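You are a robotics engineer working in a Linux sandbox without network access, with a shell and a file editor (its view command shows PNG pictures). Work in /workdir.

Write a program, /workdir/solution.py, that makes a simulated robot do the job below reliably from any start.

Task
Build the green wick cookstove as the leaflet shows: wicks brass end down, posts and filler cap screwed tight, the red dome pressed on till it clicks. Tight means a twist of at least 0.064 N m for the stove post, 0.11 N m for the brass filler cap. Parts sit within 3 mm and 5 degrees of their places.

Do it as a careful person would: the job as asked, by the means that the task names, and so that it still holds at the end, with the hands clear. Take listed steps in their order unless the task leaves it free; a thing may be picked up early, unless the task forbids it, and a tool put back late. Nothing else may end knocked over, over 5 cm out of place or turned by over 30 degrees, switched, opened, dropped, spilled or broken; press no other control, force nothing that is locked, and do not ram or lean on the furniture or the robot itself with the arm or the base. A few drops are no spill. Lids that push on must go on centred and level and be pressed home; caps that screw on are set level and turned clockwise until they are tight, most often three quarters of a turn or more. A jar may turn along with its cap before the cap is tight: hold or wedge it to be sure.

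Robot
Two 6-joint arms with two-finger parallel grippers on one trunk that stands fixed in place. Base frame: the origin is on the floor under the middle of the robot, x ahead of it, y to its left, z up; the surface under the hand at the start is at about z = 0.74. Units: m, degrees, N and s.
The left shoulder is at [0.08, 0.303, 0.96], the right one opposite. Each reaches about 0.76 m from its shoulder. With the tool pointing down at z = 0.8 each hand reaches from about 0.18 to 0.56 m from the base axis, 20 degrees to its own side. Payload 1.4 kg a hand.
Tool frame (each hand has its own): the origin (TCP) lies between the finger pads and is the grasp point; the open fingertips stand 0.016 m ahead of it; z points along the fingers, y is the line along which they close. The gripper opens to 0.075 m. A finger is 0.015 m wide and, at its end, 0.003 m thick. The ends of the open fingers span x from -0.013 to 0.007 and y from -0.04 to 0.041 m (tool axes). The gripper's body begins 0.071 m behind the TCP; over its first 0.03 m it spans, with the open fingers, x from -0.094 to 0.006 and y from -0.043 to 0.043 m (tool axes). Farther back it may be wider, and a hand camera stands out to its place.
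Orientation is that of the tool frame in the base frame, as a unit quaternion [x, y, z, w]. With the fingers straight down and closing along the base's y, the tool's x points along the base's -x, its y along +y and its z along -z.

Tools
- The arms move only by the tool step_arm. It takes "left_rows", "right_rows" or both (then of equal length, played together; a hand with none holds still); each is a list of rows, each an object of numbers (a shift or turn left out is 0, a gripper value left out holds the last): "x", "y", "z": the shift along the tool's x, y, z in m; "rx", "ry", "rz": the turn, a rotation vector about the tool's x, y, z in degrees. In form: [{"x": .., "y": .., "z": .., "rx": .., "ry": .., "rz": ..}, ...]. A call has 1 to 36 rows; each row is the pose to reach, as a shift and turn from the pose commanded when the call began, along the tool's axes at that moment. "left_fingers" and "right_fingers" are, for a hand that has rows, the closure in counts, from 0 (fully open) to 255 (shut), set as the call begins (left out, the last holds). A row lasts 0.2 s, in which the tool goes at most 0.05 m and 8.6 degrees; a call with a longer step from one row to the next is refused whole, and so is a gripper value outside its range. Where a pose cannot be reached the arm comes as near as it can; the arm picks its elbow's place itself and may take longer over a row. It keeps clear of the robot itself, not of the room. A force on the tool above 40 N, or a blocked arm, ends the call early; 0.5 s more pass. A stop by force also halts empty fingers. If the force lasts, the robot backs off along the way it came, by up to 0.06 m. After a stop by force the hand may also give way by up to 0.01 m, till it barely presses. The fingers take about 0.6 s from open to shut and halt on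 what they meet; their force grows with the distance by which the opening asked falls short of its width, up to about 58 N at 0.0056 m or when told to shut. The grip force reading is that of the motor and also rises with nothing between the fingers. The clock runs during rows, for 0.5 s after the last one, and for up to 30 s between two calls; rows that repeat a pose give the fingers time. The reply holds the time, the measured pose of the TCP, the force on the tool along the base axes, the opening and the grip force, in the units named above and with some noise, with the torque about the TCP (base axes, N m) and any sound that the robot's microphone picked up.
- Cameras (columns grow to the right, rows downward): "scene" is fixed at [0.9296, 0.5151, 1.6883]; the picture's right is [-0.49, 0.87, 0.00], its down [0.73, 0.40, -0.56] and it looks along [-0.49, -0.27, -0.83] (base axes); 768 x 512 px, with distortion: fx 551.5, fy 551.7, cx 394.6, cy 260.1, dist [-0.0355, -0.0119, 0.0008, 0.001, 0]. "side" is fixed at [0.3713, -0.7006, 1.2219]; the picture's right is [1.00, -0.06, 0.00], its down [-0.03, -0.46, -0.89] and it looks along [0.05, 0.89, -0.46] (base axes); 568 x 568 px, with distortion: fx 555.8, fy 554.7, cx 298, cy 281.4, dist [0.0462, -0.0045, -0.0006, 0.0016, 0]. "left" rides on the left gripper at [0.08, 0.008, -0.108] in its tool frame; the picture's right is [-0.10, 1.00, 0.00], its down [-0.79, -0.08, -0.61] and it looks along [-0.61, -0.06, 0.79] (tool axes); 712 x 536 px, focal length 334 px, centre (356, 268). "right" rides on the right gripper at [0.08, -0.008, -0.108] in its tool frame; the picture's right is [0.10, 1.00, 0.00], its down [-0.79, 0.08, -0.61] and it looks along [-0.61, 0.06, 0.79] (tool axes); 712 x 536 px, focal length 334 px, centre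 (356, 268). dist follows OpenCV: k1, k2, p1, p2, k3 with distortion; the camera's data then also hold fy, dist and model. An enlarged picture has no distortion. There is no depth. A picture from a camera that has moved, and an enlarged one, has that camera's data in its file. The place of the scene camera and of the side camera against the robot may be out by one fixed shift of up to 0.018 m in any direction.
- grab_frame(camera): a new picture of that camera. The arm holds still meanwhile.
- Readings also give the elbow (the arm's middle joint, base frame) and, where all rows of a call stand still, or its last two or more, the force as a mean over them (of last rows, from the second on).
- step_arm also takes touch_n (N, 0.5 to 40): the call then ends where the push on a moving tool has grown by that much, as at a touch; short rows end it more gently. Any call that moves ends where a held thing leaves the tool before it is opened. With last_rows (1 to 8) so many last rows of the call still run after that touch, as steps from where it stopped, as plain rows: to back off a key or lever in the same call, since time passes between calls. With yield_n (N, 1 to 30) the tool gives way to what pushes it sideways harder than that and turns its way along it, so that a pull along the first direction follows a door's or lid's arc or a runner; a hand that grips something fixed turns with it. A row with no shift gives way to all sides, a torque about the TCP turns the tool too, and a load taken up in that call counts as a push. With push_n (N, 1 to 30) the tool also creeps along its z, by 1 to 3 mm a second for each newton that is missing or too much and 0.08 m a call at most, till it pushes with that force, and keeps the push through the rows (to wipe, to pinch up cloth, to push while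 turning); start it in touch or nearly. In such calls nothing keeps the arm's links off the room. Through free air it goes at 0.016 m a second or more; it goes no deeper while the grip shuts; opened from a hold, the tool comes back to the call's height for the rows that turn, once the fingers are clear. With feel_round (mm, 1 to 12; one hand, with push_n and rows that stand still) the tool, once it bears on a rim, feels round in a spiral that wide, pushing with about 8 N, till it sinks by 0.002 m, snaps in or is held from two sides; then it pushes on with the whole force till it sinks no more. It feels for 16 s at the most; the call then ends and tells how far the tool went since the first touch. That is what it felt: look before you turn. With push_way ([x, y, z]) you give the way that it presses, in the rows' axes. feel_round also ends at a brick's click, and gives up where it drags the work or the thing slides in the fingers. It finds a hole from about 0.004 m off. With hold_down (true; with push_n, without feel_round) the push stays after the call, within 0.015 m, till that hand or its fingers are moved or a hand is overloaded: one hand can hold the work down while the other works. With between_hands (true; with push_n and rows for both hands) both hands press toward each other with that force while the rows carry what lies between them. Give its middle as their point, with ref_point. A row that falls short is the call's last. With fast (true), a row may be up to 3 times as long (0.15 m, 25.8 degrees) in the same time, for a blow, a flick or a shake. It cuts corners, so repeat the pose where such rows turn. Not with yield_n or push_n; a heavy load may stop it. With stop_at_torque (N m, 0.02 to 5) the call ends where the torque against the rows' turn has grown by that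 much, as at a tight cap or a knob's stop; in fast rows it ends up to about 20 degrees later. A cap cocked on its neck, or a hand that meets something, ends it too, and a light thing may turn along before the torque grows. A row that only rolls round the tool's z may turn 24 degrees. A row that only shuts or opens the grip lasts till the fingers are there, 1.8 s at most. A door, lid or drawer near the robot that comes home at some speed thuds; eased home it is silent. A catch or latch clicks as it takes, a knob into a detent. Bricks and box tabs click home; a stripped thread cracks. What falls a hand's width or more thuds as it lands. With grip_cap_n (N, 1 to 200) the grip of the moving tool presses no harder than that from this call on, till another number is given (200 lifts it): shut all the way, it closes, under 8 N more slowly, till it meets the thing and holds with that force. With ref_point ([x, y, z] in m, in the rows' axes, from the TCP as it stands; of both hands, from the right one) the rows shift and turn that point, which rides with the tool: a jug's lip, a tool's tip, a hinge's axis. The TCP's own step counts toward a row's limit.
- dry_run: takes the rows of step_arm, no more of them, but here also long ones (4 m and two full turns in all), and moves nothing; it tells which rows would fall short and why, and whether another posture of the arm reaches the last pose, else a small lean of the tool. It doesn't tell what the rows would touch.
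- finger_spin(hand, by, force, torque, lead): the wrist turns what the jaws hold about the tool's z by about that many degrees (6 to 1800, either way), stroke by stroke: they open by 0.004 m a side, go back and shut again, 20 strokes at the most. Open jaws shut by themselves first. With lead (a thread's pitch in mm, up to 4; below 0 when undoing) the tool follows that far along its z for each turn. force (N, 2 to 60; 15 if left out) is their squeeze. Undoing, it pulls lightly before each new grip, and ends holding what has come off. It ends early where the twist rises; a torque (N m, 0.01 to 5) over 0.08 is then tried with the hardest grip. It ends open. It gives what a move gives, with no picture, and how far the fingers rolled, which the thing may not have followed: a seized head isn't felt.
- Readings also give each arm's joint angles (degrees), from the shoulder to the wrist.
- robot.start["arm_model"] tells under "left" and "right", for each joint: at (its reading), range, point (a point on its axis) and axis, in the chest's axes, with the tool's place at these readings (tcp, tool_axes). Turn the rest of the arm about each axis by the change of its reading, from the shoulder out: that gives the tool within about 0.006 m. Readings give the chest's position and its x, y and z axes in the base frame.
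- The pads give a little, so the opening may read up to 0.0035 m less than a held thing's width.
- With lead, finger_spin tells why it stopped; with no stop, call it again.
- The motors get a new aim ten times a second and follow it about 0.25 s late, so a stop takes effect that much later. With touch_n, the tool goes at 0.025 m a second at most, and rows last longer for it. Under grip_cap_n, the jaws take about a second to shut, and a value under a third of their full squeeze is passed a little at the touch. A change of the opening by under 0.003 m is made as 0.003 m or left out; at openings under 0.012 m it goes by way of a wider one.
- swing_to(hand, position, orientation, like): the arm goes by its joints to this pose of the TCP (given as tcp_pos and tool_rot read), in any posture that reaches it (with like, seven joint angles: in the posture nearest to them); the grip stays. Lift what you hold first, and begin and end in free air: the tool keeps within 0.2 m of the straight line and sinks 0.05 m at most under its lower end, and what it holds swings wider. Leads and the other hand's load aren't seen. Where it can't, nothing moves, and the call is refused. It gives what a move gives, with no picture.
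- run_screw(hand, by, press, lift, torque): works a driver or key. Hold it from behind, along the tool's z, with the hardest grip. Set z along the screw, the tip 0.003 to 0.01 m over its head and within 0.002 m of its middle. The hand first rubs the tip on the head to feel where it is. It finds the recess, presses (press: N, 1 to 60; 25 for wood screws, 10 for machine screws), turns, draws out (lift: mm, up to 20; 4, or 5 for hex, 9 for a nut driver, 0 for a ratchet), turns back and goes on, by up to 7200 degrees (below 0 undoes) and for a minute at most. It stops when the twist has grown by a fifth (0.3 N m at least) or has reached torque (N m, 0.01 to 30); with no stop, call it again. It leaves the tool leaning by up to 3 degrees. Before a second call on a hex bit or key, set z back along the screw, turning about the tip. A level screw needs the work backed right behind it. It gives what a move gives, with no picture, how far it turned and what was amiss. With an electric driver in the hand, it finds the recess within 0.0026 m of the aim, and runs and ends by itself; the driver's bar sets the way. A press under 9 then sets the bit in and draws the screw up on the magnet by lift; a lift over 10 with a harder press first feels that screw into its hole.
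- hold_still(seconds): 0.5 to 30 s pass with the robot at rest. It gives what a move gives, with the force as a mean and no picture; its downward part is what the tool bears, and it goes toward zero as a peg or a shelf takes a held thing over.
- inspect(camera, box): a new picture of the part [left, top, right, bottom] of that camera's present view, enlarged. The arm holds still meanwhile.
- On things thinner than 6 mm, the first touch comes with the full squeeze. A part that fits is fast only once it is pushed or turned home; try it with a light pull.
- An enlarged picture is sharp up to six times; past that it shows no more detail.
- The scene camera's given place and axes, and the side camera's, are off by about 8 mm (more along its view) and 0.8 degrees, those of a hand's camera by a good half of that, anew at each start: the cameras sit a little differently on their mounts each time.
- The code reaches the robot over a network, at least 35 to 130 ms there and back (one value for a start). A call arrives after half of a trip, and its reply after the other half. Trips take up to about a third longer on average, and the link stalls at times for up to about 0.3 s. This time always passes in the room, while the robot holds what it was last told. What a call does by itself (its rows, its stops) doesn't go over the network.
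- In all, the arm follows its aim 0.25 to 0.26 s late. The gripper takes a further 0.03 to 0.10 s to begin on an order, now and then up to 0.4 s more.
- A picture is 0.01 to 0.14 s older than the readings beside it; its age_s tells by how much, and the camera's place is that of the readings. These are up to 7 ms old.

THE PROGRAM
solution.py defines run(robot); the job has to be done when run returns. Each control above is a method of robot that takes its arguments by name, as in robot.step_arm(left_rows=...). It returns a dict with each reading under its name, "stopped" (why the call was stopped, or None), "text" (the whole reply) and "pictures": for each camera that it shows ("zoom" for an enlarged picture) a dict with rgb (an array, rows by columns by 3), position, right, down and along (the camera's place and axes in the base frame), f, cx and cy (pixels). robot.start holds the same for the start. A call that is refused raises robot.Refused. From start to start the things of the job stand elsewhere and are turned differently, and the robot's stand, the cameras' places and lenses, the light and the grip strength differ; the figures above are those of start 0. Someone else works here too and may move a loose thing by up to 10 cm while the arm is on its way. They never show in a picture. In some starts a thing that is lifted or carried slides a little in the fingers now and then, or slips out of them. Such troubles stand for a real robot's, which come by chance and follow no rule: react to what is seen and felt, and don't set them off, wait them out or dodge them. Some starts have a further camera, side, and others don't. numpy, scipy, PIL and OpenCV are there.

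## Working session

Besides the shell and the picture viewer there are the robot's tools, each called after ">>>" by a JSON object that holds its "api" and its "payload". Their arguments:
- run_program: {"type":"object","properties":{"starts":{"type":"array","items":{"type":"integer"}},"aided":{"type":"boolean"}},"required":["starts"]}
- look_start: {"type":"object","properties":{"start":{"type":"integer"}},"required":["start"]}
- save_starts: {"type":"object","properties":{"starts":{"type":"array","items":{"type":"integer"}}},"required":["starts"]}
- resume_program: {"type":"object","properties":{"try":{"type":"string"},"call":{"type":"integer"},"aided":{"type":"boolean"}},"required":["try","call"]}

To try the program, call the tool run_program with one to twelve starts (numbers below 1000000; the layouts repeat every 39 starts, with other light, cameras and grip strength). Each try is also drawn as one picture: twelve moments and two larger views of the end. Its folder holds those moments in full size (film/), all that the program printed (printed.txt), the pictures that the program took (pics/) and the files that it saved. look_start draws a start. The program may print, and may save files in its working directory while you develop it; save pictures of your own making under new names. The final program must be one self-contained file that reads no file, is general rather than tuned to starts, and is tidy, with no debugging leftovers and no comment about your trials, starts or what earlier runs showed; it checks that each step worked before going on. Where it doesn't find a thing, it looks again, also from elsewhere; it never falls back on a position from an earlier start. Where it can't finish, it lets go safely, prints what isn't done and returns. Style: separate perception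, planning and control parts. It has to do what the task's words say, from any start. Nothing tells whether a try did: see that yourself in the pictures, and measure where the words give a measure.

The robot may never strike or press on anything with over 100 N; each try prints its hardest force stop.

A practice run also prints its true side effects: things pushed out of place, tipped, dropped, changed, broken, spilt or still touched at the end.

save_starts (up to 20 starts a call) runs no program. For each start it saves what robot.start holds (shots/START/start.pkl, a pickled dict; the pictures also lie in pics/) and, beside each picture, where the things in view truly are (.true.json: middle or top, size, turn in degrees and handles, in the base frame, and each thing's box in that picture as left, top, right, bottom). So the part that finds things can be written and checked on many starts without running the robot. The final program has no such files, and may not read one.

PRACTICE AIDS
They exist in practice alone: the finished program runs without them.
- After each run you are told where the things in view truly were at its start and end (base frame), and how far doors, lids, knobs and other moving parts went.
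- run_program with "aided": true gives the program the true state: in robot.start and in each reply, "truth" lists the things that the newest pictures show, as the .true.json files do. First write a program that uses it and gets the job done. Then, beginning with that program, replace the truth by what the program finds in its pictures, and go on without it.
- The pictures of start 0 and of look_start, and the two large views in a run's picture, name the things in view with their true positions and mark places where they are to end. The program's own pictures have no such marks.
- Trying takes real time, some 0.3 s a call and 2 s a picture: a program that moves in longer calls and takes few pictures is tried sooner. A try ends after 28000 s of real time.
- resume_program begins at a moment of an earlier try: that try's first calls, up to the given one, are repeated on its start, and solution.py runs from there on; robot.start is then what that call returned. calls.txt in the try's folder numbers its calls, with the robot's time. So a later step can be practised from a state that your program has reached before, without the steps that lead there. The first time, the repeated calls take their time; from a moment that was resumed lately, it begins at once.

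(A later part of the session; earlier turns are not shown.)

```bash
cd /workdir && cat src/staging.py src/arm.py src/eyes.py
```

```text
from planning import *

SHOULDERS = np.array([Kinematics(side).base[:2] for side in ('left', 'right')])


def lean_for(points, height, spare=0.015):
    """How far each of the two hands must lean to get over these points (x, y) at that height above the table, with stretch to spare."""
    kin, leans = Kinematics('left'), np.arange(0, 73, 4)
    out, _, down = np.array([tool_axes(0, lean) @ [kin.CRANK, 0, kin.WRIST + kin.HAND] for lean in leans]).T
    span = kin.UPPER + np.hypot(kin.FORE, kin.FORE_SIDE) - spare
    reach = kin.SHOULDER + out + np.sqrt(span ** 2 - (TABLE + height - down - kin.base[2]) ** 2)
    distance = np.linalg.norm(np.reshape(points, (-1, 2)) - SHOULDERS[:, None], axis=2)
    return np.interp(distance, reach, leans) + 300 * np.maximum(distance - reach[-1], 0)


def awkwardness(lean):
    return (np.maximum(lean - Reach.BEST_LEAN, 0) / 18) ** 2


def grip_height(model):
    return GRIPS[model].spots[0][2] * MM


def floor_balls(points, radius):
    return np.c_[points, np.full(len(points), TABLE + MM), np.full(len(points), radius)]


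def spoke(at, turns):
    """The point at (mm) of a thing, counted from its middle, when the thing has these turns."""
    return polar(np.hypot(*at) * MM, bearing(at) + turns).T


class Tow:
    """A pull on a standing thing: the grip, the thing's poses on the way and the small parts that it would run over."""

    def __init__(self, grip, poses, swept):
        self.grip, self.poses, self.swept = grip, poses, swept
        self.side = self.hold = None


class Layout:
    """Plans how to bring things to where the arms reach them well, on the stretch of table on which they were found."""
    SMALL = (DOME, CAP, SPREADER)
    DRAG_RADIUS = 0.075
    WAYS, LENGTHS = np.arange(0, 360, 10), np.arange(0, 0.301, 0.01)

    def __init__(self, things):
        self.things = things
        points = np.concatenate([outline(thing)[:, :2] for thing in things])
        self.edges = ConvexHull(np.r_[points, np.c_[np.full(len(points), points[:, 0].min()), points[:, 1]]]).equations
        self.grid = np.array(list(itertools.product(*(np.arange(low, high, 0.02) for low, high in zip(points.min(axis=0), points.max(axis=0))))))

    def inset(self, points):
        """How far the points lie inside the known table."""
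        return -(points @ self.edges[:, :2].T + self.edges[:, 2]).max(axis=1)

    def bulks(self, apart):
        return np.concatenate([TRUNK] + [bulks_at(o.model, o.pose) for o in self.things if not any(map(o.rides_on, apart))])

    def tank_effort(self, middles, turns):
        """How awkward the whole job is with the tank at these places."""
        total = 3 * (np.maximum(0.11 - self.inset(middles), 0) / 0.05) ** 2 + (np.maximum(0.42 - middles[:, 0], 0) / 0.02) ** 2
        total += (np.maximum(0.02 - self.inset(middles + spoke(PEG, turns)), 0) / 0.01) ** 2
        for model, (places, height, (_, _, rise, _)) in ASSEMBLY.items():
            part = next(o for o in self.things if o.model is model)
            taking = awkwardness(lean_for(part.pose[:2, 3], grip_height(model) + 0.05)) * (model not in self.SMALL)
            for at in places:
                points, level = middles + spoke(at, turns), height * MM + grip_height(model)
                behind = 0
                if model in (DOME, CAP):
                    rays = points - SHOULDERS[:, None]
                    behind = 40 * ramp(np.sum(rays * (points - middles), axis=2) / np.linalg.norm(rays, axis=2), 0.035, 0.09)
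                putting = awkwardness(lean_for(points, level + rise * MM) + behind * (model is DOME) / 4)
                cost = np.minimum(np.maximum(taking, putting), putting + (5 if model is RING else 2)).min(axis=0)
                if model is RING:
                    cost += cost ** 2 / 3
                if model in THREADS:
                    cost += awkwardness(lean_for(points, level, 0.04) + behind).min(axis=0)
                total += cost / np.sqrt(len(places))
        return total

    def ring_effort(self, middles, turns):
        return 3 * awkwardness(lean_for(middles, grip_height(RING), 0.05)).min(axis=0) + (np.maximum(0.1 - self.inset(middles), 0) / 0.02) ** 2

    def trails(self, thing, at):
        """The middles and turns that a thing takes as its point at is pulled each way over each length. It follows like a trailer."""
        radius, turn = np.hypot(*at) * MM, bearing(thing.pose[:3, 0])
        skew = wrap(bearing(at) + turn - self.WAYS)[:, None]
        fading = np.exp(-self.LENGTHS * radius / (radius ** 2 + self.DRAG_RADIUS ** 2))
        turns = (turn - skew + 2 * np.degrees(np.arctan(np.tan(np.radians(skew) / 2) * fading))).ravel()
        pulled = (polar(1, self.WAYS).T[:, None] * self.LENGTHS[:, None]).reshape(-1, 2)
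        return thing.pose[:2, 3] + spoke(at, turn) + pulled - spoke(at, turns), turns, np.repeat(np.abs(skew) < 125, len(self.LENGTHS))

    def offers(self, thing, grip, effort):
        """The tows by one grip that leave the thing better placed, each with its cost."""
        middles, turns, steady = self.trails(thing, grip.spots[0][:2])
        shape = len(self.WAYS), len(self.LENGTHS)
        balls = floor_balls(middles, thing.model.bulks[0, 5] + 0.015 * (thing.model is RING))
        ever = lambda flags: np.logical_or.accumulate(flags.reshape(shape), axis=1).ravel()
        small = [o for o in self.things if o.model in self.SMALL and o.parent is None]
        bulks = self.bulks([thing] + small)
        gap = gaps(bulks, balls)
        if thing.model is TANK:
            gap = np.minimum(gap, gaps(bulks, floor_balls(middles + spoke(KNOB, turns), 0.014) + [0, 0, 0.07, 0]))
        allowed = steady & ~ever(gap < np.minimum(0.012, gap[0] - 0.002 + 0.15 * np.tile(self.LENGTHS, shape[0]))) & (self.inset(middles) > 0.06)
        swept = {o: ever(gaps(bulks_at(o.model, o.pose), balls) < 0.02) for o in small}
        cost = effort(middles, turns)
        cost += 0.3 * sum(swept.values()) + 0.002 * np.abs(turns - turns[0]) - cost[0]
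        for k in np.flatnonzero(allowed & (cost < -0.6)):
            steps = np.r_[k - k % shape[1]:k:3, k]
            yield cost[k], lambda k=k, steps=steps: Tow(grip, [pose([*middles[i], TABLE], rot_z(turns[i])) for i in steps], [o for o in small if swept[o][k]])

    def tow(self, thing, reaches):
        """The tow that helps most, with the arm's side and its hold, or None. Reaches tells each side's reach without some things."""
        effort = self.tank_effort if thing.model is TANK else self.ring_effort
        small = [o for o in self.things if o.model in self.SMALL]
        options = []
        for grip in HITCHES[thing.model]:
            holds = sorted(((cost, side, hold) for side, reach in reaches(small).items() for cost, hold in reach.grasps(thing.pose, grip)), key=lambda option: option[0])
            options += [(cost + 0.2 * holds[0][0], make, holds) for cost, make in self.offers(thing, grip, effort) if holds]
        for _, make, holds in sorted(options, key=lambda option: option[0])[:400]:
            tow = make()
            around = reaches([thing] + tow.swept)
            rated = ((cost + around[side].strain(tow.poses[-1] @ hold, 0.03), side, hold) for cost, side, hold in holds)
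            for cost, side, hold in sorted(rated, key=lambda option: option[0])[:6]:
                if cost < holds[0][0] + 3 and all(around[side].strain(t @ hold, 0) + around[side].crowding(t @ hold, 0.03, tow.grip.opening) < np.inf for t in tow.poses):
                    tow.side, tow.hold = side, hold
                    return tow
        return None

    def spots(self, part, goal, rise, trail=()):
        """Free places on the table for a part, off the tank's trail, best first for bringing it there and later on to the goal."""
        model, grid = part.model, self.grid
        level = grip_height(model)
        gap = gaps(np.concatenate([self.bulks([part])] + [bulks_at(TANK, t) for t in trail]), floor_balls(grid, model.radius))
        here, there = (awkwardness(lean_for(points, level + 0.04)) for points in (part.pose[:2, 3], grid))
        last = awkwardness(lean_for(goal[:2, 3], goal[2, 3] - TABLE + level + rise))
        cost = np.maximum(here, there).min(axis=0) + np.maximum(there, last).min(axis=0) + (0.025 / np.maximum(gap, MM)) ** 2
        cost += np.linalg.norm(grid - part.pose[:2, 3], axis=1) + 30 * np.maximum(0.36 - grid[:, 0], 0)
        free = np.flatnonzero((gap > 0.02) & (self.inset(grid) > model.radius + 0.005))
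        return [Seat(None, pose([*grid[k], TABLE])) for k in free[np.argsort(cost[free])][:24:3]]
from staging import *


class Trouble(Exception):
    """A step cannot be done as things stand."""


class Arm:
    """Moves one arm. Poses are where the tool truly is, as far as that is known, unless they are called commands."""
    OPEN = 0.075
    STIFFNESS = np.array([300.0, 240.0, 200.0, 35.0, 14.0, 9.0])

    def __init__(self, robot, side, belief):
        self.robot, self.side, self.belief, self.kin = robot, side, belief, Kinematics(side)
        self.mount = self.kin.camera_mount()
        start = Picture(robot.start['pictures'][side]).given @ inv(self.mount)
        hanging = pose(start[:3, 3], tool_axes(0, 0))
        self.command = hanging if np.linalg.norm(offset(start, hanging)) < np.radians(1.5) else start
        self.tool = belief.enrol(Tool(self.kin, self.kin.inverse(start)[0]), np.diag(np.r_[Tool.LASTING, Tool.PASSING] ** 2))
        self.camera = belief.enrol(Frame(self.mount, self.tool), spread(4.5, 0.4))
        self.load = self.grip = self.watching = None
        self.rested = True
        self.take(robot.start)

    def take(self, reply):
        value = lambda name: reply[f'{self.side}_{name}']
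        self.reads(pose(value('tcp_pos'), self.kin.forward(self.kin.from_readings(value('joint angles')))[:3, :3]))
        self.width, self.force, self.torque = value('grip_width'), np.array(value('wrist_force')), np.array(value('ft_torque'))
        self.stopped, self.text = reply.get('stopped'), reply.get('text', '')

    def reads(self, t):
        self.read = t
        self.belief.moved(self.tool, self.kin.inverse(t)[0])

    @property
    def pose(self):
        return self.tool.pose

    def mover(self, width=None, load=None):
        return Mover(self.kin, self.tool.lasting, self.width if width is None else width, load)

    def as_read(self, t):
        """The pose that the readings give when the tool truly is at t."""
        return self.kin.forward(self.kin.inverse(t)[0] - self.tool.error)

    def play(self, commands, opening=None, **options):
        """One call that takes the tool through these commands. Tells whether it ran to its end."""
        steps = [offset(self.command, t) * [1, 1, 1, *np.degrees([1, 1, 1])] for t in commands]
        options[f'{self.side}_rows'] = [dict(zip(('x', 'y', 'z', 'rx', 'ry', 'rz'), map(float, step))) for step in steps]
        if opening is not None:
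            options[f'{self.side}_fingers'] = int(round(255 * (1 - min(opening, self.OPEN) / self.OPEN)))
        try:
            self.take(self.robot.step_arm(**options))
        except self.robot.Refused as refusal:
            raise Trouble(f'the {self.side} arm refused a move ({refusal})')
        whole = not self.stopped and 'out of reach' not in self.text
        self.rested = len(commands) > 3 and all(np.allclose(t, commands[-1]) for t in commands[-4:])
        self.command = commands[-1] if whole else self.read
        if self.load is not None and not self.holds():
            raise Trouble(f'the {self.load.model.name} slipped out of the fingers')
        return whole

    def holds(self):
        """Whether the fingers stand as far apart as they should in their grip. On a thin wall they may read as shut."""
        return self.grip.thickness - 0.0042 < self.width < self.grip.thickness + 0.0035 and 'left the tool' not in self.text

    def follow(self, commands, pace=0.046, swing=8.2, rest=0, opening=None, **options):
        """Goes along the commands in rows of at most that many metres and degrees."""
        stops = [self.command] + list(commands)
        steps = [offset(a, b) for a, b in zip(stops, stops[1:])]
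        marks = np.cumsum([0] + [max(np.linalg.norm(s[:3]) / pace, np.degrees(np.linalg.norm(s[3:])) / swing, 1e-6) for s in steps])
        count = int(np.ceil(marks[-1]))
        places = np.interp(marks[-1] * np.arange(1, count + 1) / count, marks, np.arange(len(stops)))
        rows = [blend(stops[k], stops[k + 1], place - k) for place in places for k in [min(int(place), len(steps) - 1)]] + stops[-1:] * rest
        return all(self.play(rows[k:k + 36], opening, **options) for k in range(0, len(rows), 36))

    def go(self, *targets, **options):
        return self.follow([self.as_read(t) for t in targets], **options)

    def shift(self, a, b):
        """The command that moves the joints as they differ between poses a and b."""
        q = [self.kin.inverse(t)[0] for t in (self.command, a, b)]
        return self.kin.forward(q[0] + q[2] - q[1])

    def creep(self, aim, target, pace=0.004, **options):
        """Goes on from the last aim to the target and makes up most of what it fell short by."""
        start = blend(aim, self.pose, 0.65)
        return self.follow([self.shift(start, blend(start, target, share)) for share in (0.25, 0.5, 0.75, 1)], pace, **options)

    def descend(self, drop, *plumbs, pace=0.006):
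        """Goes down by drop and meanwhile most of the way to each of the plumbs, which are poses at the present height."""
        now = self.pose
        stops = [blend(now, plumb, 0.65) for plumb in plumbs]
        return self.follow([self.shift(now, raised(t, -drop * (k + 1) / len(stops))) for k, t in enumerate(stops)], pace)

    def lift(self, height, pace=0.01):
        """Goes straight up by that much, or as far as the arm reaches."""
        return self.creep(self.pose, self.mover().column(self.pose, self.pose[2, 3] + height + 0.003), pace)

    def settle(self, target, point=(0, 0, 0), within=0.5 * MM, tries=8):
        """Works the tool against the joints' friction till that point of it is where the target has it."""
        for _ in range(tries):
            miss = apply(target, point) - apply(self.pose, point)
            if np.hypot(*miss[:2]) < within and abs(miss[2]) < 2 * within:
                return True
            self.play([blend(self.command, self.shift(self.pose, target), 0.8)])
        return False

    def loaded(self, t, point, force):
        """The command under which the tool, held at t, puts that force on a point in the base frame."""
        q = self.kin.inverse(t)[0]
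        points, axes, _ = self.kin.frames(q)
        return self.kin.forward(q - self.tool.error + np.degrees(np.cross(axes, point - points) @ force / self.STIFFNESS))

    def shut(self, grip, harder=1.0):
        """Takes that grip. Tells whether the fingers met what they should."""
        self.grip = grip
        self.play([self.command] * 4, 0.0, grip_cap_n=grip.force * harder)
        return self.holds()

    def open(self, opening):
        self.load = self.grip = None
        self.play([self.command], opening, grip_cap_n=200)

    def picture(self, box=None):
        """The hand camera's picture, or that part of it enlarged. A stretched arm is first given time to come to rest."""
        if not self.rested and self.tool.q[2] < 50:
            self.play([self.command] * 4)
        if box is None:
            picture = Picture(self.robot.grab_frame(camera=self.side)['pictures'][self.side])
        else:
            picture = Picture(self.robot.inspect(camera=self.side, box=[int(v) for v in box])['pictures']['zoom'])
        self.reads(picture.given @ inv(self.mount))
        return picture
from arm import *

ROAM = (np.array([0.15, -0.6]), np.array([0.92, 0.88]))
STANDING = spread([6, 6, 0.5], [0.1, 0.1, 3])
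HELD = spread([1.0, 1.5, 1.0], [1.5, 2.5, 1.5])


def leeway(thing):
    """How much a thing may have moved without notice: on the table, in the fingers or in its seat."""
    if thing.parent is None:
        return spread([2, 2, 0.02], [0.01, 0.01, 1.2])
    if isinstance(thing.parent, Tool):
        about = carry(inv(thing.local))
        return about @ HELD @ about.T
    return spread(1, [1, 1, 0.6])


def cube(middle, half):
    return middle + half * np.r_[np.eye(3), -np.eye(3)]


def fit_floor(t, model):
    """The error that stays in any fit: a little every way, and more along the line of sight."""
    ray = inv(t)[:3, 3]
    return spread(0.05, 0.04) + block_diag(np.outer(ray, ray) * (0.06 * MM / max(model.radius, model.height / 2)) ** 2, np.zeros((3, 3)))


class Eyes:
    """Takes pictures with the hand cameras, finds things in them and keeps the belief up to date."""

    def __init__(self, robot, belief, arms):
        self.robot, self.belief, self.arms, self.things = robot, belief, arms, []
        self.lenses = {arm: Picture(robot.start['pictures'][arm.side]) for arm in arms}

    def add(self, model, local, covariance, parent=None):
        thing = self.belief.enrol(Thing(model, local, parent), covariance)
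        self.things.append(thing)
        return thing

    def view(self, arm, points=None):
        """A picture from the hand camera, enlarged round those points if they are given."""
        box, lens = None, self.lenses[arm]
        if points is not None:
            pixels = np.clip(lens.pixels(apply(inv(arm.camera.pose), points)), 0, lens.size)
            low, high = pixels.min(axis=0) - 10, pixels.max(axis=0) + 10
            half = lens.size / 2 * max(1 / 5, *((high - low) / lens.size))
            if half[0] < 0.4 * lens.size[0]:
                middle = np.clip((low + high) / 2, half, lens.size - half)
                box = np.r_[middle - half, middle + half]
        picture = arm.picture(box)
        back = inv(arm.camera.pose)
        return View(picture, arm.camera.pose, [(hand_solids(round(a.width / MM)), back @ a.pose) for a in self.arms
                                               if a is arm or apply(back @ a.pose, (0, 0, -0.05))[2] > 0.12], arm.camera)

    def screens(self, view, model, t, apart=()):
        """The bodies that may hide a thing at pose t, in the camera's axes."""
        back = inv(view.camera)
        spot = lambda m, p: (apply(back @ p, m.middle), np.hypot(m.radius, m.height / 2))
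        middle, size = spot(model, t)

        def in_line(other):
            at, reach = spot(other.model, other.pose)
            share = np.clip(at @ middle / (middle @ middle), 0, 1)
            return np.linalg.norm(at - share * middle) < reach + share * size

        return view.screens + [(o.model.solids, back @ o.pose) for o in self.things if o not in apart and in_line(o)]

    def fit(self, view, thing, more=0.0):
        t, covariance = self.belief.relative(thing, view.frame)
        return match(view.picture, thing.model.solids, t, covariance + more + spread(0.3, 0.1), self.screens(view, thing.model, thing.pose, [thing]))

    def observe(self, views, thing, widely=False):
        """Measures the thing in pictures just taken, if need be farther round its place. Returns the best fit."""
        fits = [self.fit(view, thing) for view in views]
        best = max(fits, key=lambda fit: fit.score)
        if widely and best.score < 0.7:
            wide, view = max(((self.fit(view, thing, 16 * leeway(thing)), view) for view in views), key=lambda pair: pair[0].score)
            if wide.score > max(GOOD_FIT, best.score) + 0.1:
                debug('WIDE', thing.model.name, round(best.score, 2))
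                debug('observe', thing, view, wide)
                self.belief.loosen(thing, 16 * leeway(thing))
                self.belief.sight(view.frame, thing, wide, fit_floor(wide.pose, thing.model))
                best, views = wide, [other for other in views if other is not view]
                fits = [self.fit(other, thing) for other in views]
        for view, fit in zip(views, fits):
            debug('observe', thing, view, fit)
            if fit.good:
                self.belief.sight(view.frame, thing, fit, fit_floor(fit.pose, thing.model))
        return best

    def look(self, arms, things, points=None, widely=()):
        """Measures the things with each arm's camera, enlarging those points or else the things. Returns their best fits."""
        points = np.concatenate([outline(thing) for thing in things]) if points is None else points
        views = [self.view(arm, points) for arm in arms]
        return {thing: self.observe(views, thing, thing in widely) for thing in things}

    def observe_fingers(self, view, arm):
        """Measures where the camera sits on the hand from the outline of the wide open fingers."""
        t, covariance = self.belief.relative(arm.tool, arm.camera)
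        fit = match(view.picture, finger_outlines(arm.OPEN), t, covariance + spread(0.5, 0.2))
        debug('fingers', None, view, fit)
        if fit.score > 0.7:
            self.belief.sight(arm.camera, arm.tool, fit, spread(0.4, 0.5))
        return fit.score > 0.7

    def appraise(self, view, model, t, covariance, apart=()):
        """The score and the base frame pose of the best fit near t, with the thing's turn worked out."""
        others = self.screens(view, model, t, apart)
        fit = match(view.picture, model.body + stock_solids(model), inv(view.camera) @ t, covariance, others)
        if model.details and fit.score > 0.3:
            turns = best_turns(view.picture, model.details, fit.pose, range(0, 360 if model is TANK else 120, 3), others + [(model.body, fit.pose)])
            fit = max((match(view.picture, model.solids, fit.pose @ pose(axes=rot_z(turn)), spread(2, [0.5, 0.5, 2]), others) for turn in turns[:2]),
                      key=lambda f: f.score)
        return fit.score * min(1.0, fit.count / 14), view.camera @ fit.pose

    def search(self, views, model, low=ROAM[0], high=ROAM[1], apart=(), covariance=spread([5, 5, 3], [0.5, 0.5, 3])):
        """Where on the table the pictures show such a thing, or None. Places that other things take are passed over."""
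        taken = Room(bulks_at(o.model, o.pose) for o in self.things if o not in apart)
        core = skin(model) * [0.7, 0.7, 1, 1]
        offers = sorted(((likeness, t, view) for view in views for likeness, t in propose(view, MARKS[model], low, high)
                         if likeness > 0.15 and taken.clearance(carry_balls(t, core), table=False) > 0), key=lambda offer: -offer[0])
        rated = [(score * likeness ** 0.5, score, t) for likeness, start, view in offers[:5] for score, t in [self.appraise(view, model, start, covariance, apart)]]
        debug('search', model, offers[:5], rated)
        merit, score, t = max(rated, key=lambda r: r[0], default=(0, 0, None))
        return standing(t) if score > GOOD_FIT and merit > 0.3 else None
```

```bash
cd /workdir && cat src/work.py src/job.py
```

```text
from eyes import *


class Cell:
    """The robot at its table: moves the arms clear of all that is known, and looks for things."""
    LOOSE = (SHIELD, RING, WICK_BLOCK, POST_BLOCK, OUTER, INNER, SPREADER, DOME, CAP)
    LOOKOUTS = [np.array([x, y, TABLE]) for x in (0.38, 0.64) for y in (-0.35, -0.05, 0.25, 0.55)]

    def __init__(self, robot):
        self.robot, self.belief = robot, Belief()
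        self.arms = [Arm(robot, side, self.belief) for side in ('left', 'right')]
        self.eyes = Eyes(robot, self.belief, self.arms)
        self.tank, self.surveyed = None, False

    def partner(self, arm):
        return self.arms[arm is self.arms[0]]

    def things(self, model):
        return [thing for thing in self.eyes.things if thing.model is model]

    def room(self, apart=(), arm=None):
        """All that stands on the table but those things, and for an arm the other arm."""
        many = [bulks_at(o.model, o.pose) for o in self.eyes.things if o not in apart and not any(o is a.load for a in self.arms)]
        many.append(TRUNK)
        if not self.surveyed:
            many.append([bulk(0, 0, 1e3 * TABLE + 170, (550, 150), half=(350, 800))])
        if arm is not None:
            other = self.partner(arm)
            balls = arm_balls(other.kin, other.pose, other.width)[::6] / MM
            many.append([bulk(r + 30, z - r - 30, 2e3, (x, y)) for x, y, z, r in balls])
        return Room(many)

    def mover(self, arm, width=None):
        return arm.mover(width, None if arm.load is None else carry_balls(arm.load.local, skin(arm.load.model)))

    def reach(self, arm, apart):
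        return Reach(arm.kin, arm.tool.lasting, self.room(apart))

    def visit(self, arm, goals, opening=None, wander=False):
        """Takes the hand to the first of the goals that there is a way to. Tells whether there was one."""
        mover, room = self.mover(arm, max(arm.width, opening or 0)), self.room(arm=arm)
        for poses in filter(None, (mover.route(room, arm.pose, goal, wander) for goal in goals)):
            arm.watching = None
            if arm.go(*poses, opening=opening):
                arm.command = blend(arm.command, arm.read, 0.2)
                return True
            debug('arm', 'STOPPED', arm, poses[-1])
            if arm.stopped:
                raise Trouble(f'the {arm.side} arm met something')
        return False

    def travel(self, arm, goals, opening=None):
        """Takes the hand to one of the goals, if need be after parking the other arm."""
        if not (self.visit(arm, goals, opening) or self.park(self.partner(arm)) and self.visit(arm, goals, opening)
                or self.visit(arm, goals, opening, wander=True)):
            debug('travel', arm, goals[-1], None, self)
            raise Trouble(f'there is no way for the {arm.side} arm')

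    def park(self, arm):
        goals = [pose([0.27, 0.56 * arm.kin.sign, z], tool_axes(45 * arm.kin.sign, 30)) for z in (1.06, 1.1)]
        return np.linalg.norm((arm.pose - goals[0])[:3, 3]) < 0.05 or self.visit(arm, goals) or self.visit(arm, goals[:1], wander=True)

    def face(self, arm, point, distance, **wish):
        """Takes the hand to where its camera shows the point."""
        return self.visit(arm, itertools.islice(self.mover(arm).vantages(self.room(arm=arm), point, distance, **wish), 6))

    def onlookers(self, arm, point):
        """The arm and, if it can be brought to watch the point from the side, its partner."""
        partner = self.partner(arm)
        if partner.watching is None or np.linalg.norm(partner.watching - point) > 0.08:
            partner.watching = point if self.face(partner, point, 0.32, lean=35) else None
        return [arm] if partner.watching is None else [arm, partner]

    def overview(self, arm, stands):
        """Pictures of the table from high up, each with the joint angles it was taken at."""
        shots = []
        for x, y, z, heading, lean in stands:
            goal = pose([x, y * arm.kin.sign, z], tool_axes(heading * arm.kin.sign, lean))
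            if self.visit(arm, [goal]) or self.park(self.partner(arm)) and self.visit(arm, [goal]):
                shots.append((self.eyes.view(arm), arm, arm.tool.q))
        return shots

    def learn_arm(self, arm):
        """Looks at the tank from several sides, which tells the errors of the arm's joints."""
        tank, seen, fingers = self.tank, 0, False
        for distance, lean, veer in ((0.26, 20, 0), (0.22, 15, 60), (0.30, 45, 15), (0.22, 15, -60), (0.34, 5, 0), (0.26, 35, -30), (0.26, 35, 30)):
            if seen < 4 and self.face(arm, apply(tank.pose, TANK.middle), distance, lean=lean, veer=veer):
                view = self.eyes.view(arm)
                fingers = fingers or self.eyes.observe_fingers(view, arm)
                if seen == 0 and arm is self.arms[0]:
                    score, t = self.eyes.appraise(view, TANK, tank.pose, spread(20, 2.5), [tank])
                    tank.correct(np.radians([0, 0, 0, 0, 0, wrap(bearing(t[:3, 0]) - bearing(tank.pose[:3, 0]))]))
                seen += self.eyes.observe([view], tank).good
        if seen < 3:
            raise Trouble('the tank does not show clearly')

    def enrol(self, model, place):
        """Takes note of a thing on the table and of the parts that stand in it."""
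        thing = self.eyes.add(model, place, STANDING)
        part, holes = STOCK.get(model, (None, ()))
        for at in holes:
            seat = Seat(thing, pose(np.r_[at, HOLE_FLOOR] * MM), depth=28, rise=52, play=0.4)
            self.eyes.add(part, seat.local, spread([0.4, 0.4, 0.2], [0.6, 0.6, 0.1]), thing).seat = seat

    def survey(self):
        """Finds the tank, learns both arms on it and then finds all the parts."""
        left, right = self.arms
        shots = self.overview(right, [(0.32, 0.14, 1.02, -10, 7), (0.38, 0.22, 1.08, -10, 26)])
        self.park(right)
        shots += self.overview(left, [(0.32, 0.48, 1.02, 10, 7), (0.40, 0.42, 1.08, 5, 26), (0.34, 0.16, 1.02, -10, 9)])
        place = self.eyes.search([view for view, _, _ in shots], TANK, covariance=spread(15, 2.5))
        if place is None:
            place = self.hunt(TANK, self.LOOKOUTS, covariance=spread(15, 2.5))
        self.tank = self.eyes.add(TANK, place, spread([25, 25, 0.5], [0.1, 0.1, 5]))
        self.learn_arm(left)
        self.park(left)
        self.learn_arm(right)
        for view, arm, q in shots:
            view.camera = arm.kin.forward(q + arm.tool.lasting) @ arm.camera.local
        for model in self.LOOSE:
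            place = self.eyes.search([view for view, _, _ in shots], model)
            if place is not None:
                self.enrol(model, place)
        for model in self.LOOSE:
            if not self.things(model):
                self.enrol(model, self.hunt(model, self.LOOKOUTS))
        self.surveyed = True

    def hunt(self, model, spots, **options):
        """Looks at one spot of the table after another till it finds such a thing. Returns its pose."""
        for spot in spots:
            for arm in sorted(self.arms, key=lambda arm: (arm.load is not None, np.linalg.norm(spot - arm.kin.base))):
                if self.face(arm, spot, 0.38, lean=20) or self.park(self.partner(arm)) and self.face(arm, spot, 0.38, lean=20):
                    place = self.eyes.search([self.eyes.view(arm)], model, spot[:2] - 0.22, spot[:2] + 0.22, **options)
                    if place is not None:
                        return place
        raise Trouble(f'the {model.name} is not to be seen')

    def find_again(self, thing):
        """Looks for a thing that is not where it was: round that place first, then all over the table."""
        last = np.r_[thing.pose[:2, 3], TABLE]
        place = self.hunt(thing.model, [last] + sorted(self.LOOKOUTS, key=lambda spot: np.linalg.norm(spot - last)),
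                          apart=[o for o in self.eyes.things if o.rides_on(thing)])
        if thing.model in STOCK and place[:3, 0] @ thing.pose[:3, 0] < 0:
            place = turned(place, 180)
        debug('FOUND AGAIN', thing.model.name, place[:2, 3] * 1e3, last[:2] * 1e3)
        self.belief.reset(thing, place, None, STANDING)
        thing.seat = None
from fitter import *
from contextlib import suppress


class Job:
    """Builds the stove in the leaflet's order."""
    AWKWARD = 3.0

    def __init__(self, robot):
        self.cell = Cell(robot)
        self.fitter = Fitter(self.cell)
        self.layout, self.done = None, []

    def free_seats(self, model):
        taken = [part.seat.local for part in self.cell.things(model) if part.parent is self.cell.tank]
        return [seat for seat in seats_on(self.cell.tank, model) if not any(np.allclose(seat.local, local) for local in taken)]

    def next_pair(self, model):
        """The next part of that kind and its seat: the part nearest to the arm on its side, and the seat farthest from it."""
        parts = [part for part in self.cell.things(model) if part not in self.done]
        shoulder = min((arm.kin.base for arm in self.cell.arms), key=lambda base: np.linalg.norm(base - parts[0].pose[:3, 3]))
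        away = lambda frame: np.linalg.norm((frame.pose[:3, 3] - shoulder)[:2])
        return min(parts, key=away), max(self.free_seats(model), key=away)

    def to_do(self):
        every = [model for model, (places, _, _) in ASSEMBLY.items() for _ in places]
        return every[len(self.done):]

    def stopover(self, part, spots, onward=lambda spot: 0.0):
        """The best of the spots to set a part down at, counting the onward cost from there, or None."""
        best = np.inf, None
        for spot in spots:
            if best[0] > 1.5:
                best = min(best, (self.fitter.plan(part, spot)[0] + onward(spot), spot), key=lambda option: option[0])
        return best[1]

    def clear_away(self, part, trail):
        """Moves a small part off the tank's trail."""
        seat = seats_on(self.cell.tank, part.model)[0]
        spot = self.stopover(part, self.layout.spots(part, trail[-1] @ seat.local, seat.rise, trail))
        if spot is None:
            raise Trouble(f'there is no room for the {part.model.name}')
        debug('STAGE', part.model.name, spot.pose[:2, 3])
        self.fitter.move(part, spot)

    def draw_near(self, thing):
        """Tows the thing once, if that helps, or first clears a small part out of its way. Tells whether there was anything to do."""
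        tow = self.layout.tow(thing, lambda apart: {arm.side: self.cell.reach(arm, apart) for arm in self.cell.arms})
        if tow is not None and tow.swept:
            self.clear_away(tow.swept[0], tow.poses)
        elif tow is not None:
            debug('TOW', thing.model.name, tow.side, np.round(tow.grip.spots[0][:2]), round(np.degrees(np.arccos(-tow.hold[2, 2]))), [(t[:2, 3], round(bearing(t[:3, 0]))) for t in (tow.poses[0], tow.poses[-1])])
            self.fitter.tow(thing, tow)
        return tow is not None

    def arrange(self):
        """Brings the tank to where the arms work well on it."""
        tank = self.cell.tank
        for _ in range(10):
            if not self.fitter.persist(tank, lambda: self.draw_near(tank)):
                break

    def fetch(self, part, seat):
        """Brings a part nearer if it is awkward to take to its seat in one go. A post stops over on another stud."""
        direct = self.fitter.plan(part, seat)[0]
        for _ in range(3):
            if part.model is RING and direct > self.AWKWARD and self.fitter.persist(part, lambda: self.draw_near(part)):
                direct = self.fitter.plan(part, seat)[0]
        if direct > self.AWKWARD and part.model is not WICK:
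            onward = lambda spot: self.fitter.plan(part, seat, spot)[0]
            spots = self.free_seats(POST) if part.model is POST else self.layout.spots(part, seat.pose, seat.rise)
            spot = self.stopover(part, spots, onward)
            if spot is not None and onward(spot) < direct - 1.5:
                debug('STAGE', part.model.name, spot.pose[:2, 3])
                self.fitter.move(part, spot)

    def assemble(self):
        for model in self.to_do():
            debug('checkpoint', model.name, self)
            part, seat = self.next_pair(model)
            self.fetch(part, seat)
            self.fitter.fit(part, seat)
            self.done.append(part)
            debug('truth', model.name)

    def set_aside(self, arm):
        """Puts down what the hand still holds: back into its block, or on a free spot of the table."""
        part = arm.load
        homes = [part.seat] if part.seat and part.seat.parent.model in STOCK else []
        for seat in homes + self.layout.spots(part, part.pose, 0.03):
            with suppress(Trouble):
                if arm.load is part:
                    self.fitter.place(arm, seat)

    def finish(self):
        """Leaves both hands empty, open and clear of the work."""
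        for arm in self.cell.arms:
            if arm.load is not None and arm.load.model is not TANK and arm.holds():
                self.set_aside(arm)
            with suppress(Trouble):
                if arm.grip is not None:
                    arm.open(arm.grip.opening)
                    arm.lift(0.05)
                self.cell.park(arm)

    def run(self):
        try:
            self.cell.survey()
            self.layout = Layout(self.cell.eyes.things)
            debug('checkpoint', 'arrange', self)
            self.arrange()
            self.assemble()
        except Trouble as trouble:
            print(f'Stopped because {trouble}. Not done:', ', '.join(model.name for model in self.to_do()))
        self.finish()


def run(robot):
    Job(robot).run()
```

```bash
cd /workdir && cat src/fitter.py
```

```text
from work import *


class Unseen(Trouble):
    """A thing does not show where it should be."""

    def __init__(self, thing):
        super().__init__(f'the {thing.model.name} is not where it should be')
        self.thing = thing


class Fitter:
    """Picks parts up, brings them to their seats and fastens them."""
    TRIES = 5
    AIMS = [(0, 0)] * 2 + [polar(0.8, way) for way in (0, 120, 240)] + [polar(1.4, way) for way in (60, 180, 300)]

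    def __init__(self, cell):
        self.cell, self.eyes, self.belief = cell, cell.eyes, cell.belief

    def holder(self, part):
        return next((arm for arm in self.cell.arms if arm.load is part), None)

    def plan(self, part, seat, origin=None):
        """The cost, the arm and the hold that serve best to take a part to the seat, from another seat or from where it stands."""
        origin = origin or Seat(None, part.pose, rise=part.seat.rise / MM if part.seat else 30)
        stations = [(origin.pose, origin.rise), (seat.pose, seat.rise)]
        (cost, poses), arm = min(((self.cell.reach(arm, [part]).carry(GRIPS[part.model], stations), arm) for arm in self.cell.arms),
                                 key=lambda option: option[0][0])
        return cost, arm, inv(origin.pose) @ poses[0] if cost < np.inf else None

    def close_in(self, arm, part, grip, hold):
        """Brings the open fingers round the part, which is measured on the way."""
        above = 0.025 if part.model is TANK else part.model.height - hold[2, 3] + 0.019
        base, expected = part.parent or part, part.pose
        things = [part] if base is part else [base, part]
        hover = lambda height: arm.mover().column(part.pose @ hold, (part.pose @ hold)[2, 3] + height)
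        out, down = np.hypot(*hold[:2, 2]), -hold[2, 2]
        back = np.clip(((hold[2, 3] + above + 0.035) * out - 0.055) / down, 0, 0.1)
        lookouts = [raised((part.pose @ hold), above + 0.035) @ pose(-share * back * np.array([-down, 0, out])) for share in (1, 0.5)]
        self.cell.travel(arm, lookouts + [hover(above + 0.035)], max(grip.opening, 0.05))
        self.belief.loosen(base, leeway(base))
        fits = self.eyes.look([arm], things, widely=[base])
        if not fits[base].good and fits[base].count < 40 and self.cell.face(arm, apply(part.pose, part.model.middle), 0.22):
            fits = self.eyes.look([arm], things, widely=[base])
        if not fits[base].good and (fits[base].count > 40 or not fits[part].good):
            raise Unseen(base)
        if np.linalg.norm((part.pose - expected)[:3, 3]) > 0.015:
            raise Trouble(f'the {part.model.name} has moved')
        aim = hover(above)
        if np.linalg.norm((aim - arm.pose)[:2, 3]) > 0.04:
            self.cell.travel(arm, [hover(above + 0.01), hover(above + 0.03)], grip.opening)
        arm.creep(arm.pose, aim, 0.012, opening=grip.opening, rest=1)
        fit = self.eyes.look([arm], [part])[part]
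        if not fit.good and (fit.count > 25 or not fits[part].good):
            raise Unseen(base if fits[part].good else part)
        target = part.pose @ hold
        for goal in (hover(above - 0.003), blend(hover(above), target, 0.5), target):
            arm.creep(aim, goal, 0.008)
            aim = goal
            if arm.pose[2, 3] > goal[2, 3] + 0.006:
                raise Trouble(f'the fingers do not get round the {part.model.name}')
        arm.settle(target, within=0.8 * MM, tries=4)
        debug('arm', 'at grip', arm, target)

    def seize(self, arm, part, grip, hold):
        self.close_in(arm, part, grip, hold)
        if not arm.shut(grip):
            raise Trouble(f'the fingers missed the {part.model.name}')
        debug('arm', 'gripped', arm, part.pose @ hold)
        self.belief.attach(part, arm.tool)
        arm.load = part

    def pick(self, part, seat):
        """Takes the part out of where it stands, in a way that suits the seat. Returns the arm."""
        cost, arm, hold = self.plan(part, seat)
        if cost == np.inf:
            raise Trouble(f'no arm can take the {part.model.name} to its place')
        debug('PLAN', part.model.name, arm.side, round(cost, 2), round(np.degrees(np.arccos(-hold[2, 2]))), round(bearing((part.pose @ hold)[:3, 1]) - 90))
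        self.seize(arm, part, GRIPS[part.model], hold)
        arm.lift(part.seat.rise if part.seat else 0.03, 0.008)
        self.belief.loosen(part, leeway(part))
        self.eyes.look([arm], [part], widely=[part])
        debug('held', offset(inv(hold), part.local) * U)
        return arm

    def tow(self, thing, tow):
        """Pulls a standing thing over the table, lets go of it and finds it anew."""
        arm = next(arm for arm in self.cell.arms if arm.side == tow.side)
        self.cell.park(self.cell.partner(arm))
        self.seize(arm, thing, tow.grip, tow.hold)
        path = [thing.pose @ inv(tow.poses[0]) @ t @ tow.hold for t in tow.poses[1:]]
        drag = unit(path[-1][:3, 3] - arm.pose[:3, 3]) * (3.5 if thing.model is TANK else 1.0)
        arm.follow([arm.loaded(t, t[:3, 3], drag) for t in path], pace=0.01, swing=4)
        debug('arm', 'towed', arm, path[-1])
        arm.go(arm.pose, rest=1)
        self.belief.reset(thing, standing(thing.pose), None, STANDING)
        arm.open(tow.grip.opening)
        arm.lift(0.05)
        self.cell.find_again(thing)
        debug('TOWED', offset(tow.poses[-1], thing.pose) * U, thing.pose[:2, 3], round(bearing(thing.pose[:3, 0])))

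    def over(self, arm, seat, turn, height):
        """The tool's pose that has its load that high over the seat."""
        return raised(turned(seat.pose, turn) @ inv(arm.load.local), height)

    def sight(self, arm, part, seat, near):
        """Measures the part, what its seat is on and the parts next to it. Returns those that were seen."""
        mouth = apply(seat.pose, seat.depth * UP)
        beside = {SPREADER: INNER, RING: POST}.get(part.model)
        base = [] if seat.parent is None else [seat.parent]
        things = base + [part] + [o for o in self.cell.things(beside) if o.parent is seat.parent]
        points = np.concatenate([outline(part), cube(mouth, 0.04)] + [outline(o) for o in base if not near])
        fits = self.eyes.look(self.cell.onlookers(arm, mouth + 0.02 * UP), things, points, [part] + base)
        return [thing for thing in things if fits[thing].good]

    def line_up(self, arm, seat):
        """Brings the load high over the seat. Returns its turn against the seat."""
        part, expected = arm.load, seat.pose
        cost, t = self.cell.reach(arm, [part]).at(seat.pose, inv(part.local), GRIPS[part.model], seat.rise)
        if cost == np.inf:
            raise Trouble(f'the {part.model.name} cannot be put down as it is held')
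        turn = seat.turn(t @ part.local)
        self.cell.travel(arm, [arm.mover().column(t, t[2, 3] + max(seat.rise, 0.06) + 0.001)])
        for thing in filter(None, (part, seat.parent)):
            self.belief.loosen(thing, leeway(thing))
        seen = self.sight(arm, part, seat, near=False)
        for thing in filter(None, (seat.parent, part)):
            if thing not in seen:
                raise Unseen(thing)
        if np.linalg.norm((seat.pose - expected)[:3, 3]) > 0.015:
            raise Trouble(f'the {seat.parent.model.name} has moved')
        return turn

    def lower(self, arm, seat, turn, drop, wiggle=0.0):
        """Lowers the load by drop and steers it toward the seat's axis, twisting it to and fro by wiggle."""
        height = seat.miss(arm.load.pose)[1]
        turns = [turn + wiggle, turn - wiggle, turn] if wiggle else [turn]
        arm.descend(drop, *(self.over(arm, seat, t, height) for t in turns), pace=0.004 if height < seat.depth + 0.008 else 0.012)
        debug('rel', 'drop %.1f' % (drop * 1e3), arm, seat)

    def sink(self, arm, seat, turn, free):
        """Feels the load into the seat, in small steps at its mouth. Free is the upward force that the arm reads when it meets
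        nothing. Tells whether the load came to rest in the seat."""
        part, stalls, waits = arm.load, 0, 0
        for _ in range(30):
            aside, height, _ = seat.miss(part.pose)
            push = arm.force[2] - free
            if height < seat.rest + (2.2 if push > 2.5 else -2.0) * MM:
                return True
            if push > 2.5:
                stalls += 1
                if stalls > (5 if height < seat.depth - 2.5 * MM else 2):
                    break
                if stalls % 3 == 1:
                    self.belief.loosen(part, leeway(part) / 9)
                    self.sight(arm, part, seat, near=True)
                    if seat.miss(part.pose)[1] < seat.rest + 2.2 * MM:
                        return True
                self.lower(arm, seat, turn, (0.4 if push < 4.5 else 0) * MM, min(12.0, np.degrees(2 * MM / part.model.radius)))
            elif height < seat.depth - 2.5 * MM:
                self.lower(arm, seat, turn, np.clip(height - seat.rest + MM, 1.5 * MM, 0.016))
            else:
                astray = aside > seat.play + 0.6 * MM and 0 < height - seat.depth < 3 * MM and waits < 2
                waits += astray
                self.lower(arm, seat, turn, (0.5 if astray else 2.4) * MM)
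        return part.model in THREADS and seat.miss(part.pose)[1] < (seat.depth + seat.rest) / 2

    def insert(self, arm, seat, turn):
        """Brings the load from over the seat to rest in it. If it is caught at the mouth, comes down anew, a little aside."""
        part, near = arm.load, seat.depth + 0.007
        for aim in map(seat.shifted, self.AIMS):
            forces = []
            for height in np.r_[np.arange(near + 0.014, seat.miss(part.pose)[1] - 0.004, 0.03)[::-1], near + 0.005, near]:
                self.lower(arm, aim, turn, max(MM, seat.miss(part.pose)[1] - height))
                forces.append(arm.force[2])
            self.belief.loosen(part, leeway(part) / 9)
            if part not in self.sight(arm, part, seat, near=True):
                raise Unseen(part)
            if self.sink(arm, aim, turn, max(forces[-2:])):
                return
            debug('HOP', part.model.name)
            if part.model in THREADS:
                self.lower(arm, seat, turn + 30, 0)
            arm.lift(near + 0.025 - seat.miss(part.pose)[1], 0.005)
            for thing in filter(None, (part, seat.parent)):
                self.belief.loosen(thing, leeway(thing))
            self.sight(arm, part, seat, near=False)
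        raise Trouble(f'the {part.model.name} does not go into its place')

    def press(self, arm, seat, turn):
        """Pushes the load straight down, ever harder, till it clicks."""
        t, foot, clicked = self.over(arm, seat, turn, 0), seat.pose[:3, 3], False
        for force in (9, 15, 21, 27, 33):
            if not clicked:
                arm.follow([arm.loaded(t, foot, -force * UP)], pace=0.004, rest=2)
                debug('rel', 'f%d' % force, arm, seat)
                clicked = any(sound in arm.text for sound in ('snap', 'click'))
        arm.go(t, pace=0.006)
        if not clicked:
            raise Trouble(f'the {arm.load.model.name} does not click')

    def withdraw(self, arm, part):
        """Opens the fingers and lifts them off the part."""
        arm.open(GRIPS[part.model].opening)
        arm.lift(part.pose[2, 3] + part.model.height + 0.035 - arm.pose[2, 3], 0.012)

    def check(self, arm, part, seat, height):
        """Makes sure that the part, which the hand has left, stands in the seat at that height."""
        if seat.parent is not None:
            self.belief.loosen(seat.parent, leeway(seat.parent) / 4)
        seen = part in self.sight(arm, part, seat, near=True)
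        if not seen and self.cell.face(arm, apply(part.pose, part.model.middle), 0.25, veer=30):
            seen = part in self.sight(arm, part, seat, near=False)
        aside, above, tilt = seat.miss(part.pose)
        debug('SEATED', part.model.name, seen, np.array([aside * 1e3, (above - height) * 1e3, tilt]))
        if not seen:
            raise Unseen(part)
        if seat.parent is not None and (aside > 2.7 * MM or abs(above - height) > 2.2 * MM or tilt > 4):
            raise Trouble(f'the {part.model.name} does not sit right')

    def place(self, arm, seat):
        """Puts the load into the seat and lets go of it."""
        part = arm.load
        turn = self.line_up(arm, seat)
        self.insert(arm, seat, turn)
        snaps = part.model is DOME and seat.parent is self.cell.tank
        if snaps:
            self.press(arm, seat, turn)
        height, play = 0 if snaps else seat.rest, seat.play / MM
        self.belief.reset(part, raised(turned(seat.local, seat.turn(part.pose)), height), seat.parent, spread([play, play, 1], [1, 1, 1]))
        part.seat = seat if seat.parent else None
        self.withdraw(arm, part)
        self.check(arm, part, seat, height)

    def recover(self, part, trouble):
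        """Brings the hands and the belief into a state from which the part can be tried again."""
        debug('TROUBLE', trouble)
        for arm in self.cell.arms:
            if arm.load is part and not arm.holds():
                arm.load, trouble = None, Unseen(part)
                self.belief.attach(part, None)
            if arm.load is None and arm.grip is not None:
                arm.open(arm.grip.opening)
            if arm.watching is None:
                arm.lift(0.05)
        if isinstance(trouble, Unseen) and not self.holder(trouble.thing):
            self.cell.find_again(trouble.thing)

    def persist(self, part, action):
        """Does something with the part, and tries again after a trouble."""
        for left in reversed(range(self.TRIES)):
            try:
                return action()
            except Trouble as trouble:
                if not left:
                    raise
                self.recover(part, trouble)

    def move(self, part, seat):
        self.persist(part, lambda: self.place(self.holder(part) or self.pick(part, seat), seat))

    def stroke(self, arm, part, at, start, end, harder):
        """Takes a new grip and turns the part clockwise. Returns the turn that it got to and the twist that it felt there."""
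        arm.settle(at(start), within=MM, tries=2)
        if not arm.shut(GRIPS[part.model], harder):
            raise Trouble(f'the fingers missed the {part.model.name}')
        arc = lambda a, b: [arm.loaded(at(turn), part.pose[:3, 3], -1.5 * UP) for turn in np.linspace(a, b, int(abs(a - b) / 10) + 2)]
        arm.follow(arc(start, end), stop_at_torque=THREADS[part.model][0] + 0.04)
        now = start + np.degrees(rotvec(arm.pose[:3, :3] @ at(start)[:3, :3].T)[2])
        debug('arm', 'turned %.0f' % (start - now), arm, at(now))
        twists = [] if arm.stopped else [arm.torque[2]]
        while now > end + 4 and len(twists) < 3:
            arm.follow(arc(now, now - 6)[1:], swing=3.5)
            now, twists = now - 6, twists + [arm.torque[2]]
        debug('twists', np.array(twists))
        return now, np.mean(twists or 0)

    def tighten(self, part, seat):
        """Screws a part that rests on its thread down till it is home and two strokes running find it tight."""
        grip, (tight, usual) = GRIPS[part.model], THREADS[part.model]
        (_, hold, start, end), arm = min(((self.cell.reach(arm, [part]).twist(part.pose, grip), arm) for arm in self.cell.arms),
                                         key=lambda option: option[0][0])
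        debug('TWIST', part.model.name, arm.side, round(np.degrees(np.arccos(-hold[2, 2]))), hold[2, 3], start - end)
        if start - end < 25:
            raise Trouble(f'no arm can turn the {part.model.name}')
        spin, now, total, running = seat.turn(part.pose), (start + end) / 2, 0, 0
        at = lambda turn: raised(turned(seat.pose, spin + turn), seat.rest / 2) @ hold
        self.cell.park(self.cell.partner(arm))
        self.close_in(arm, part, grip, inv(part.pose) @ at(now))
        while running < 2:
            if total > 2 * usual:
                raise Trouble(f'the {part.model.name} does not get tight')
            begin = min(start, now + 50) if running else start
            arm.go(*map(at, np.linspace(now, begin, 12)))
            now, twist = self.stroke(arm, part, at, begin, max(end, begin - 50) if running else end, max(1, total / usual - 0.2))
            arm.open(grip.opening)
            self.belief.loosen(seat.parent, leeway(seat.parent) / 16)
            self.belief.loosen(part, spread([0, 0, 0.5], 0))
            self.eyes.look([arm], [seat.parent, part])
            total, running = total + max(begin - now, 30), running + 1 if twist > tight + 0.025 else 0
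            debug('screwed', round(total), np.array(seat.miss(part.pose)) * [1e3, 1e3, 1])
        arm.go(*map(at, np.linspace(now, (start + end) / 2, 8)))
        self.withdraw(arm, part)
        self.check(arm, part, seat, 0)

    def fit(self, part, seat):
        """Puts the part in its seat for good."""
        self.move(part, seat)
        if part.model in THREADS:
            self.persist(part, lambda: self.tighten(part, seat))
```

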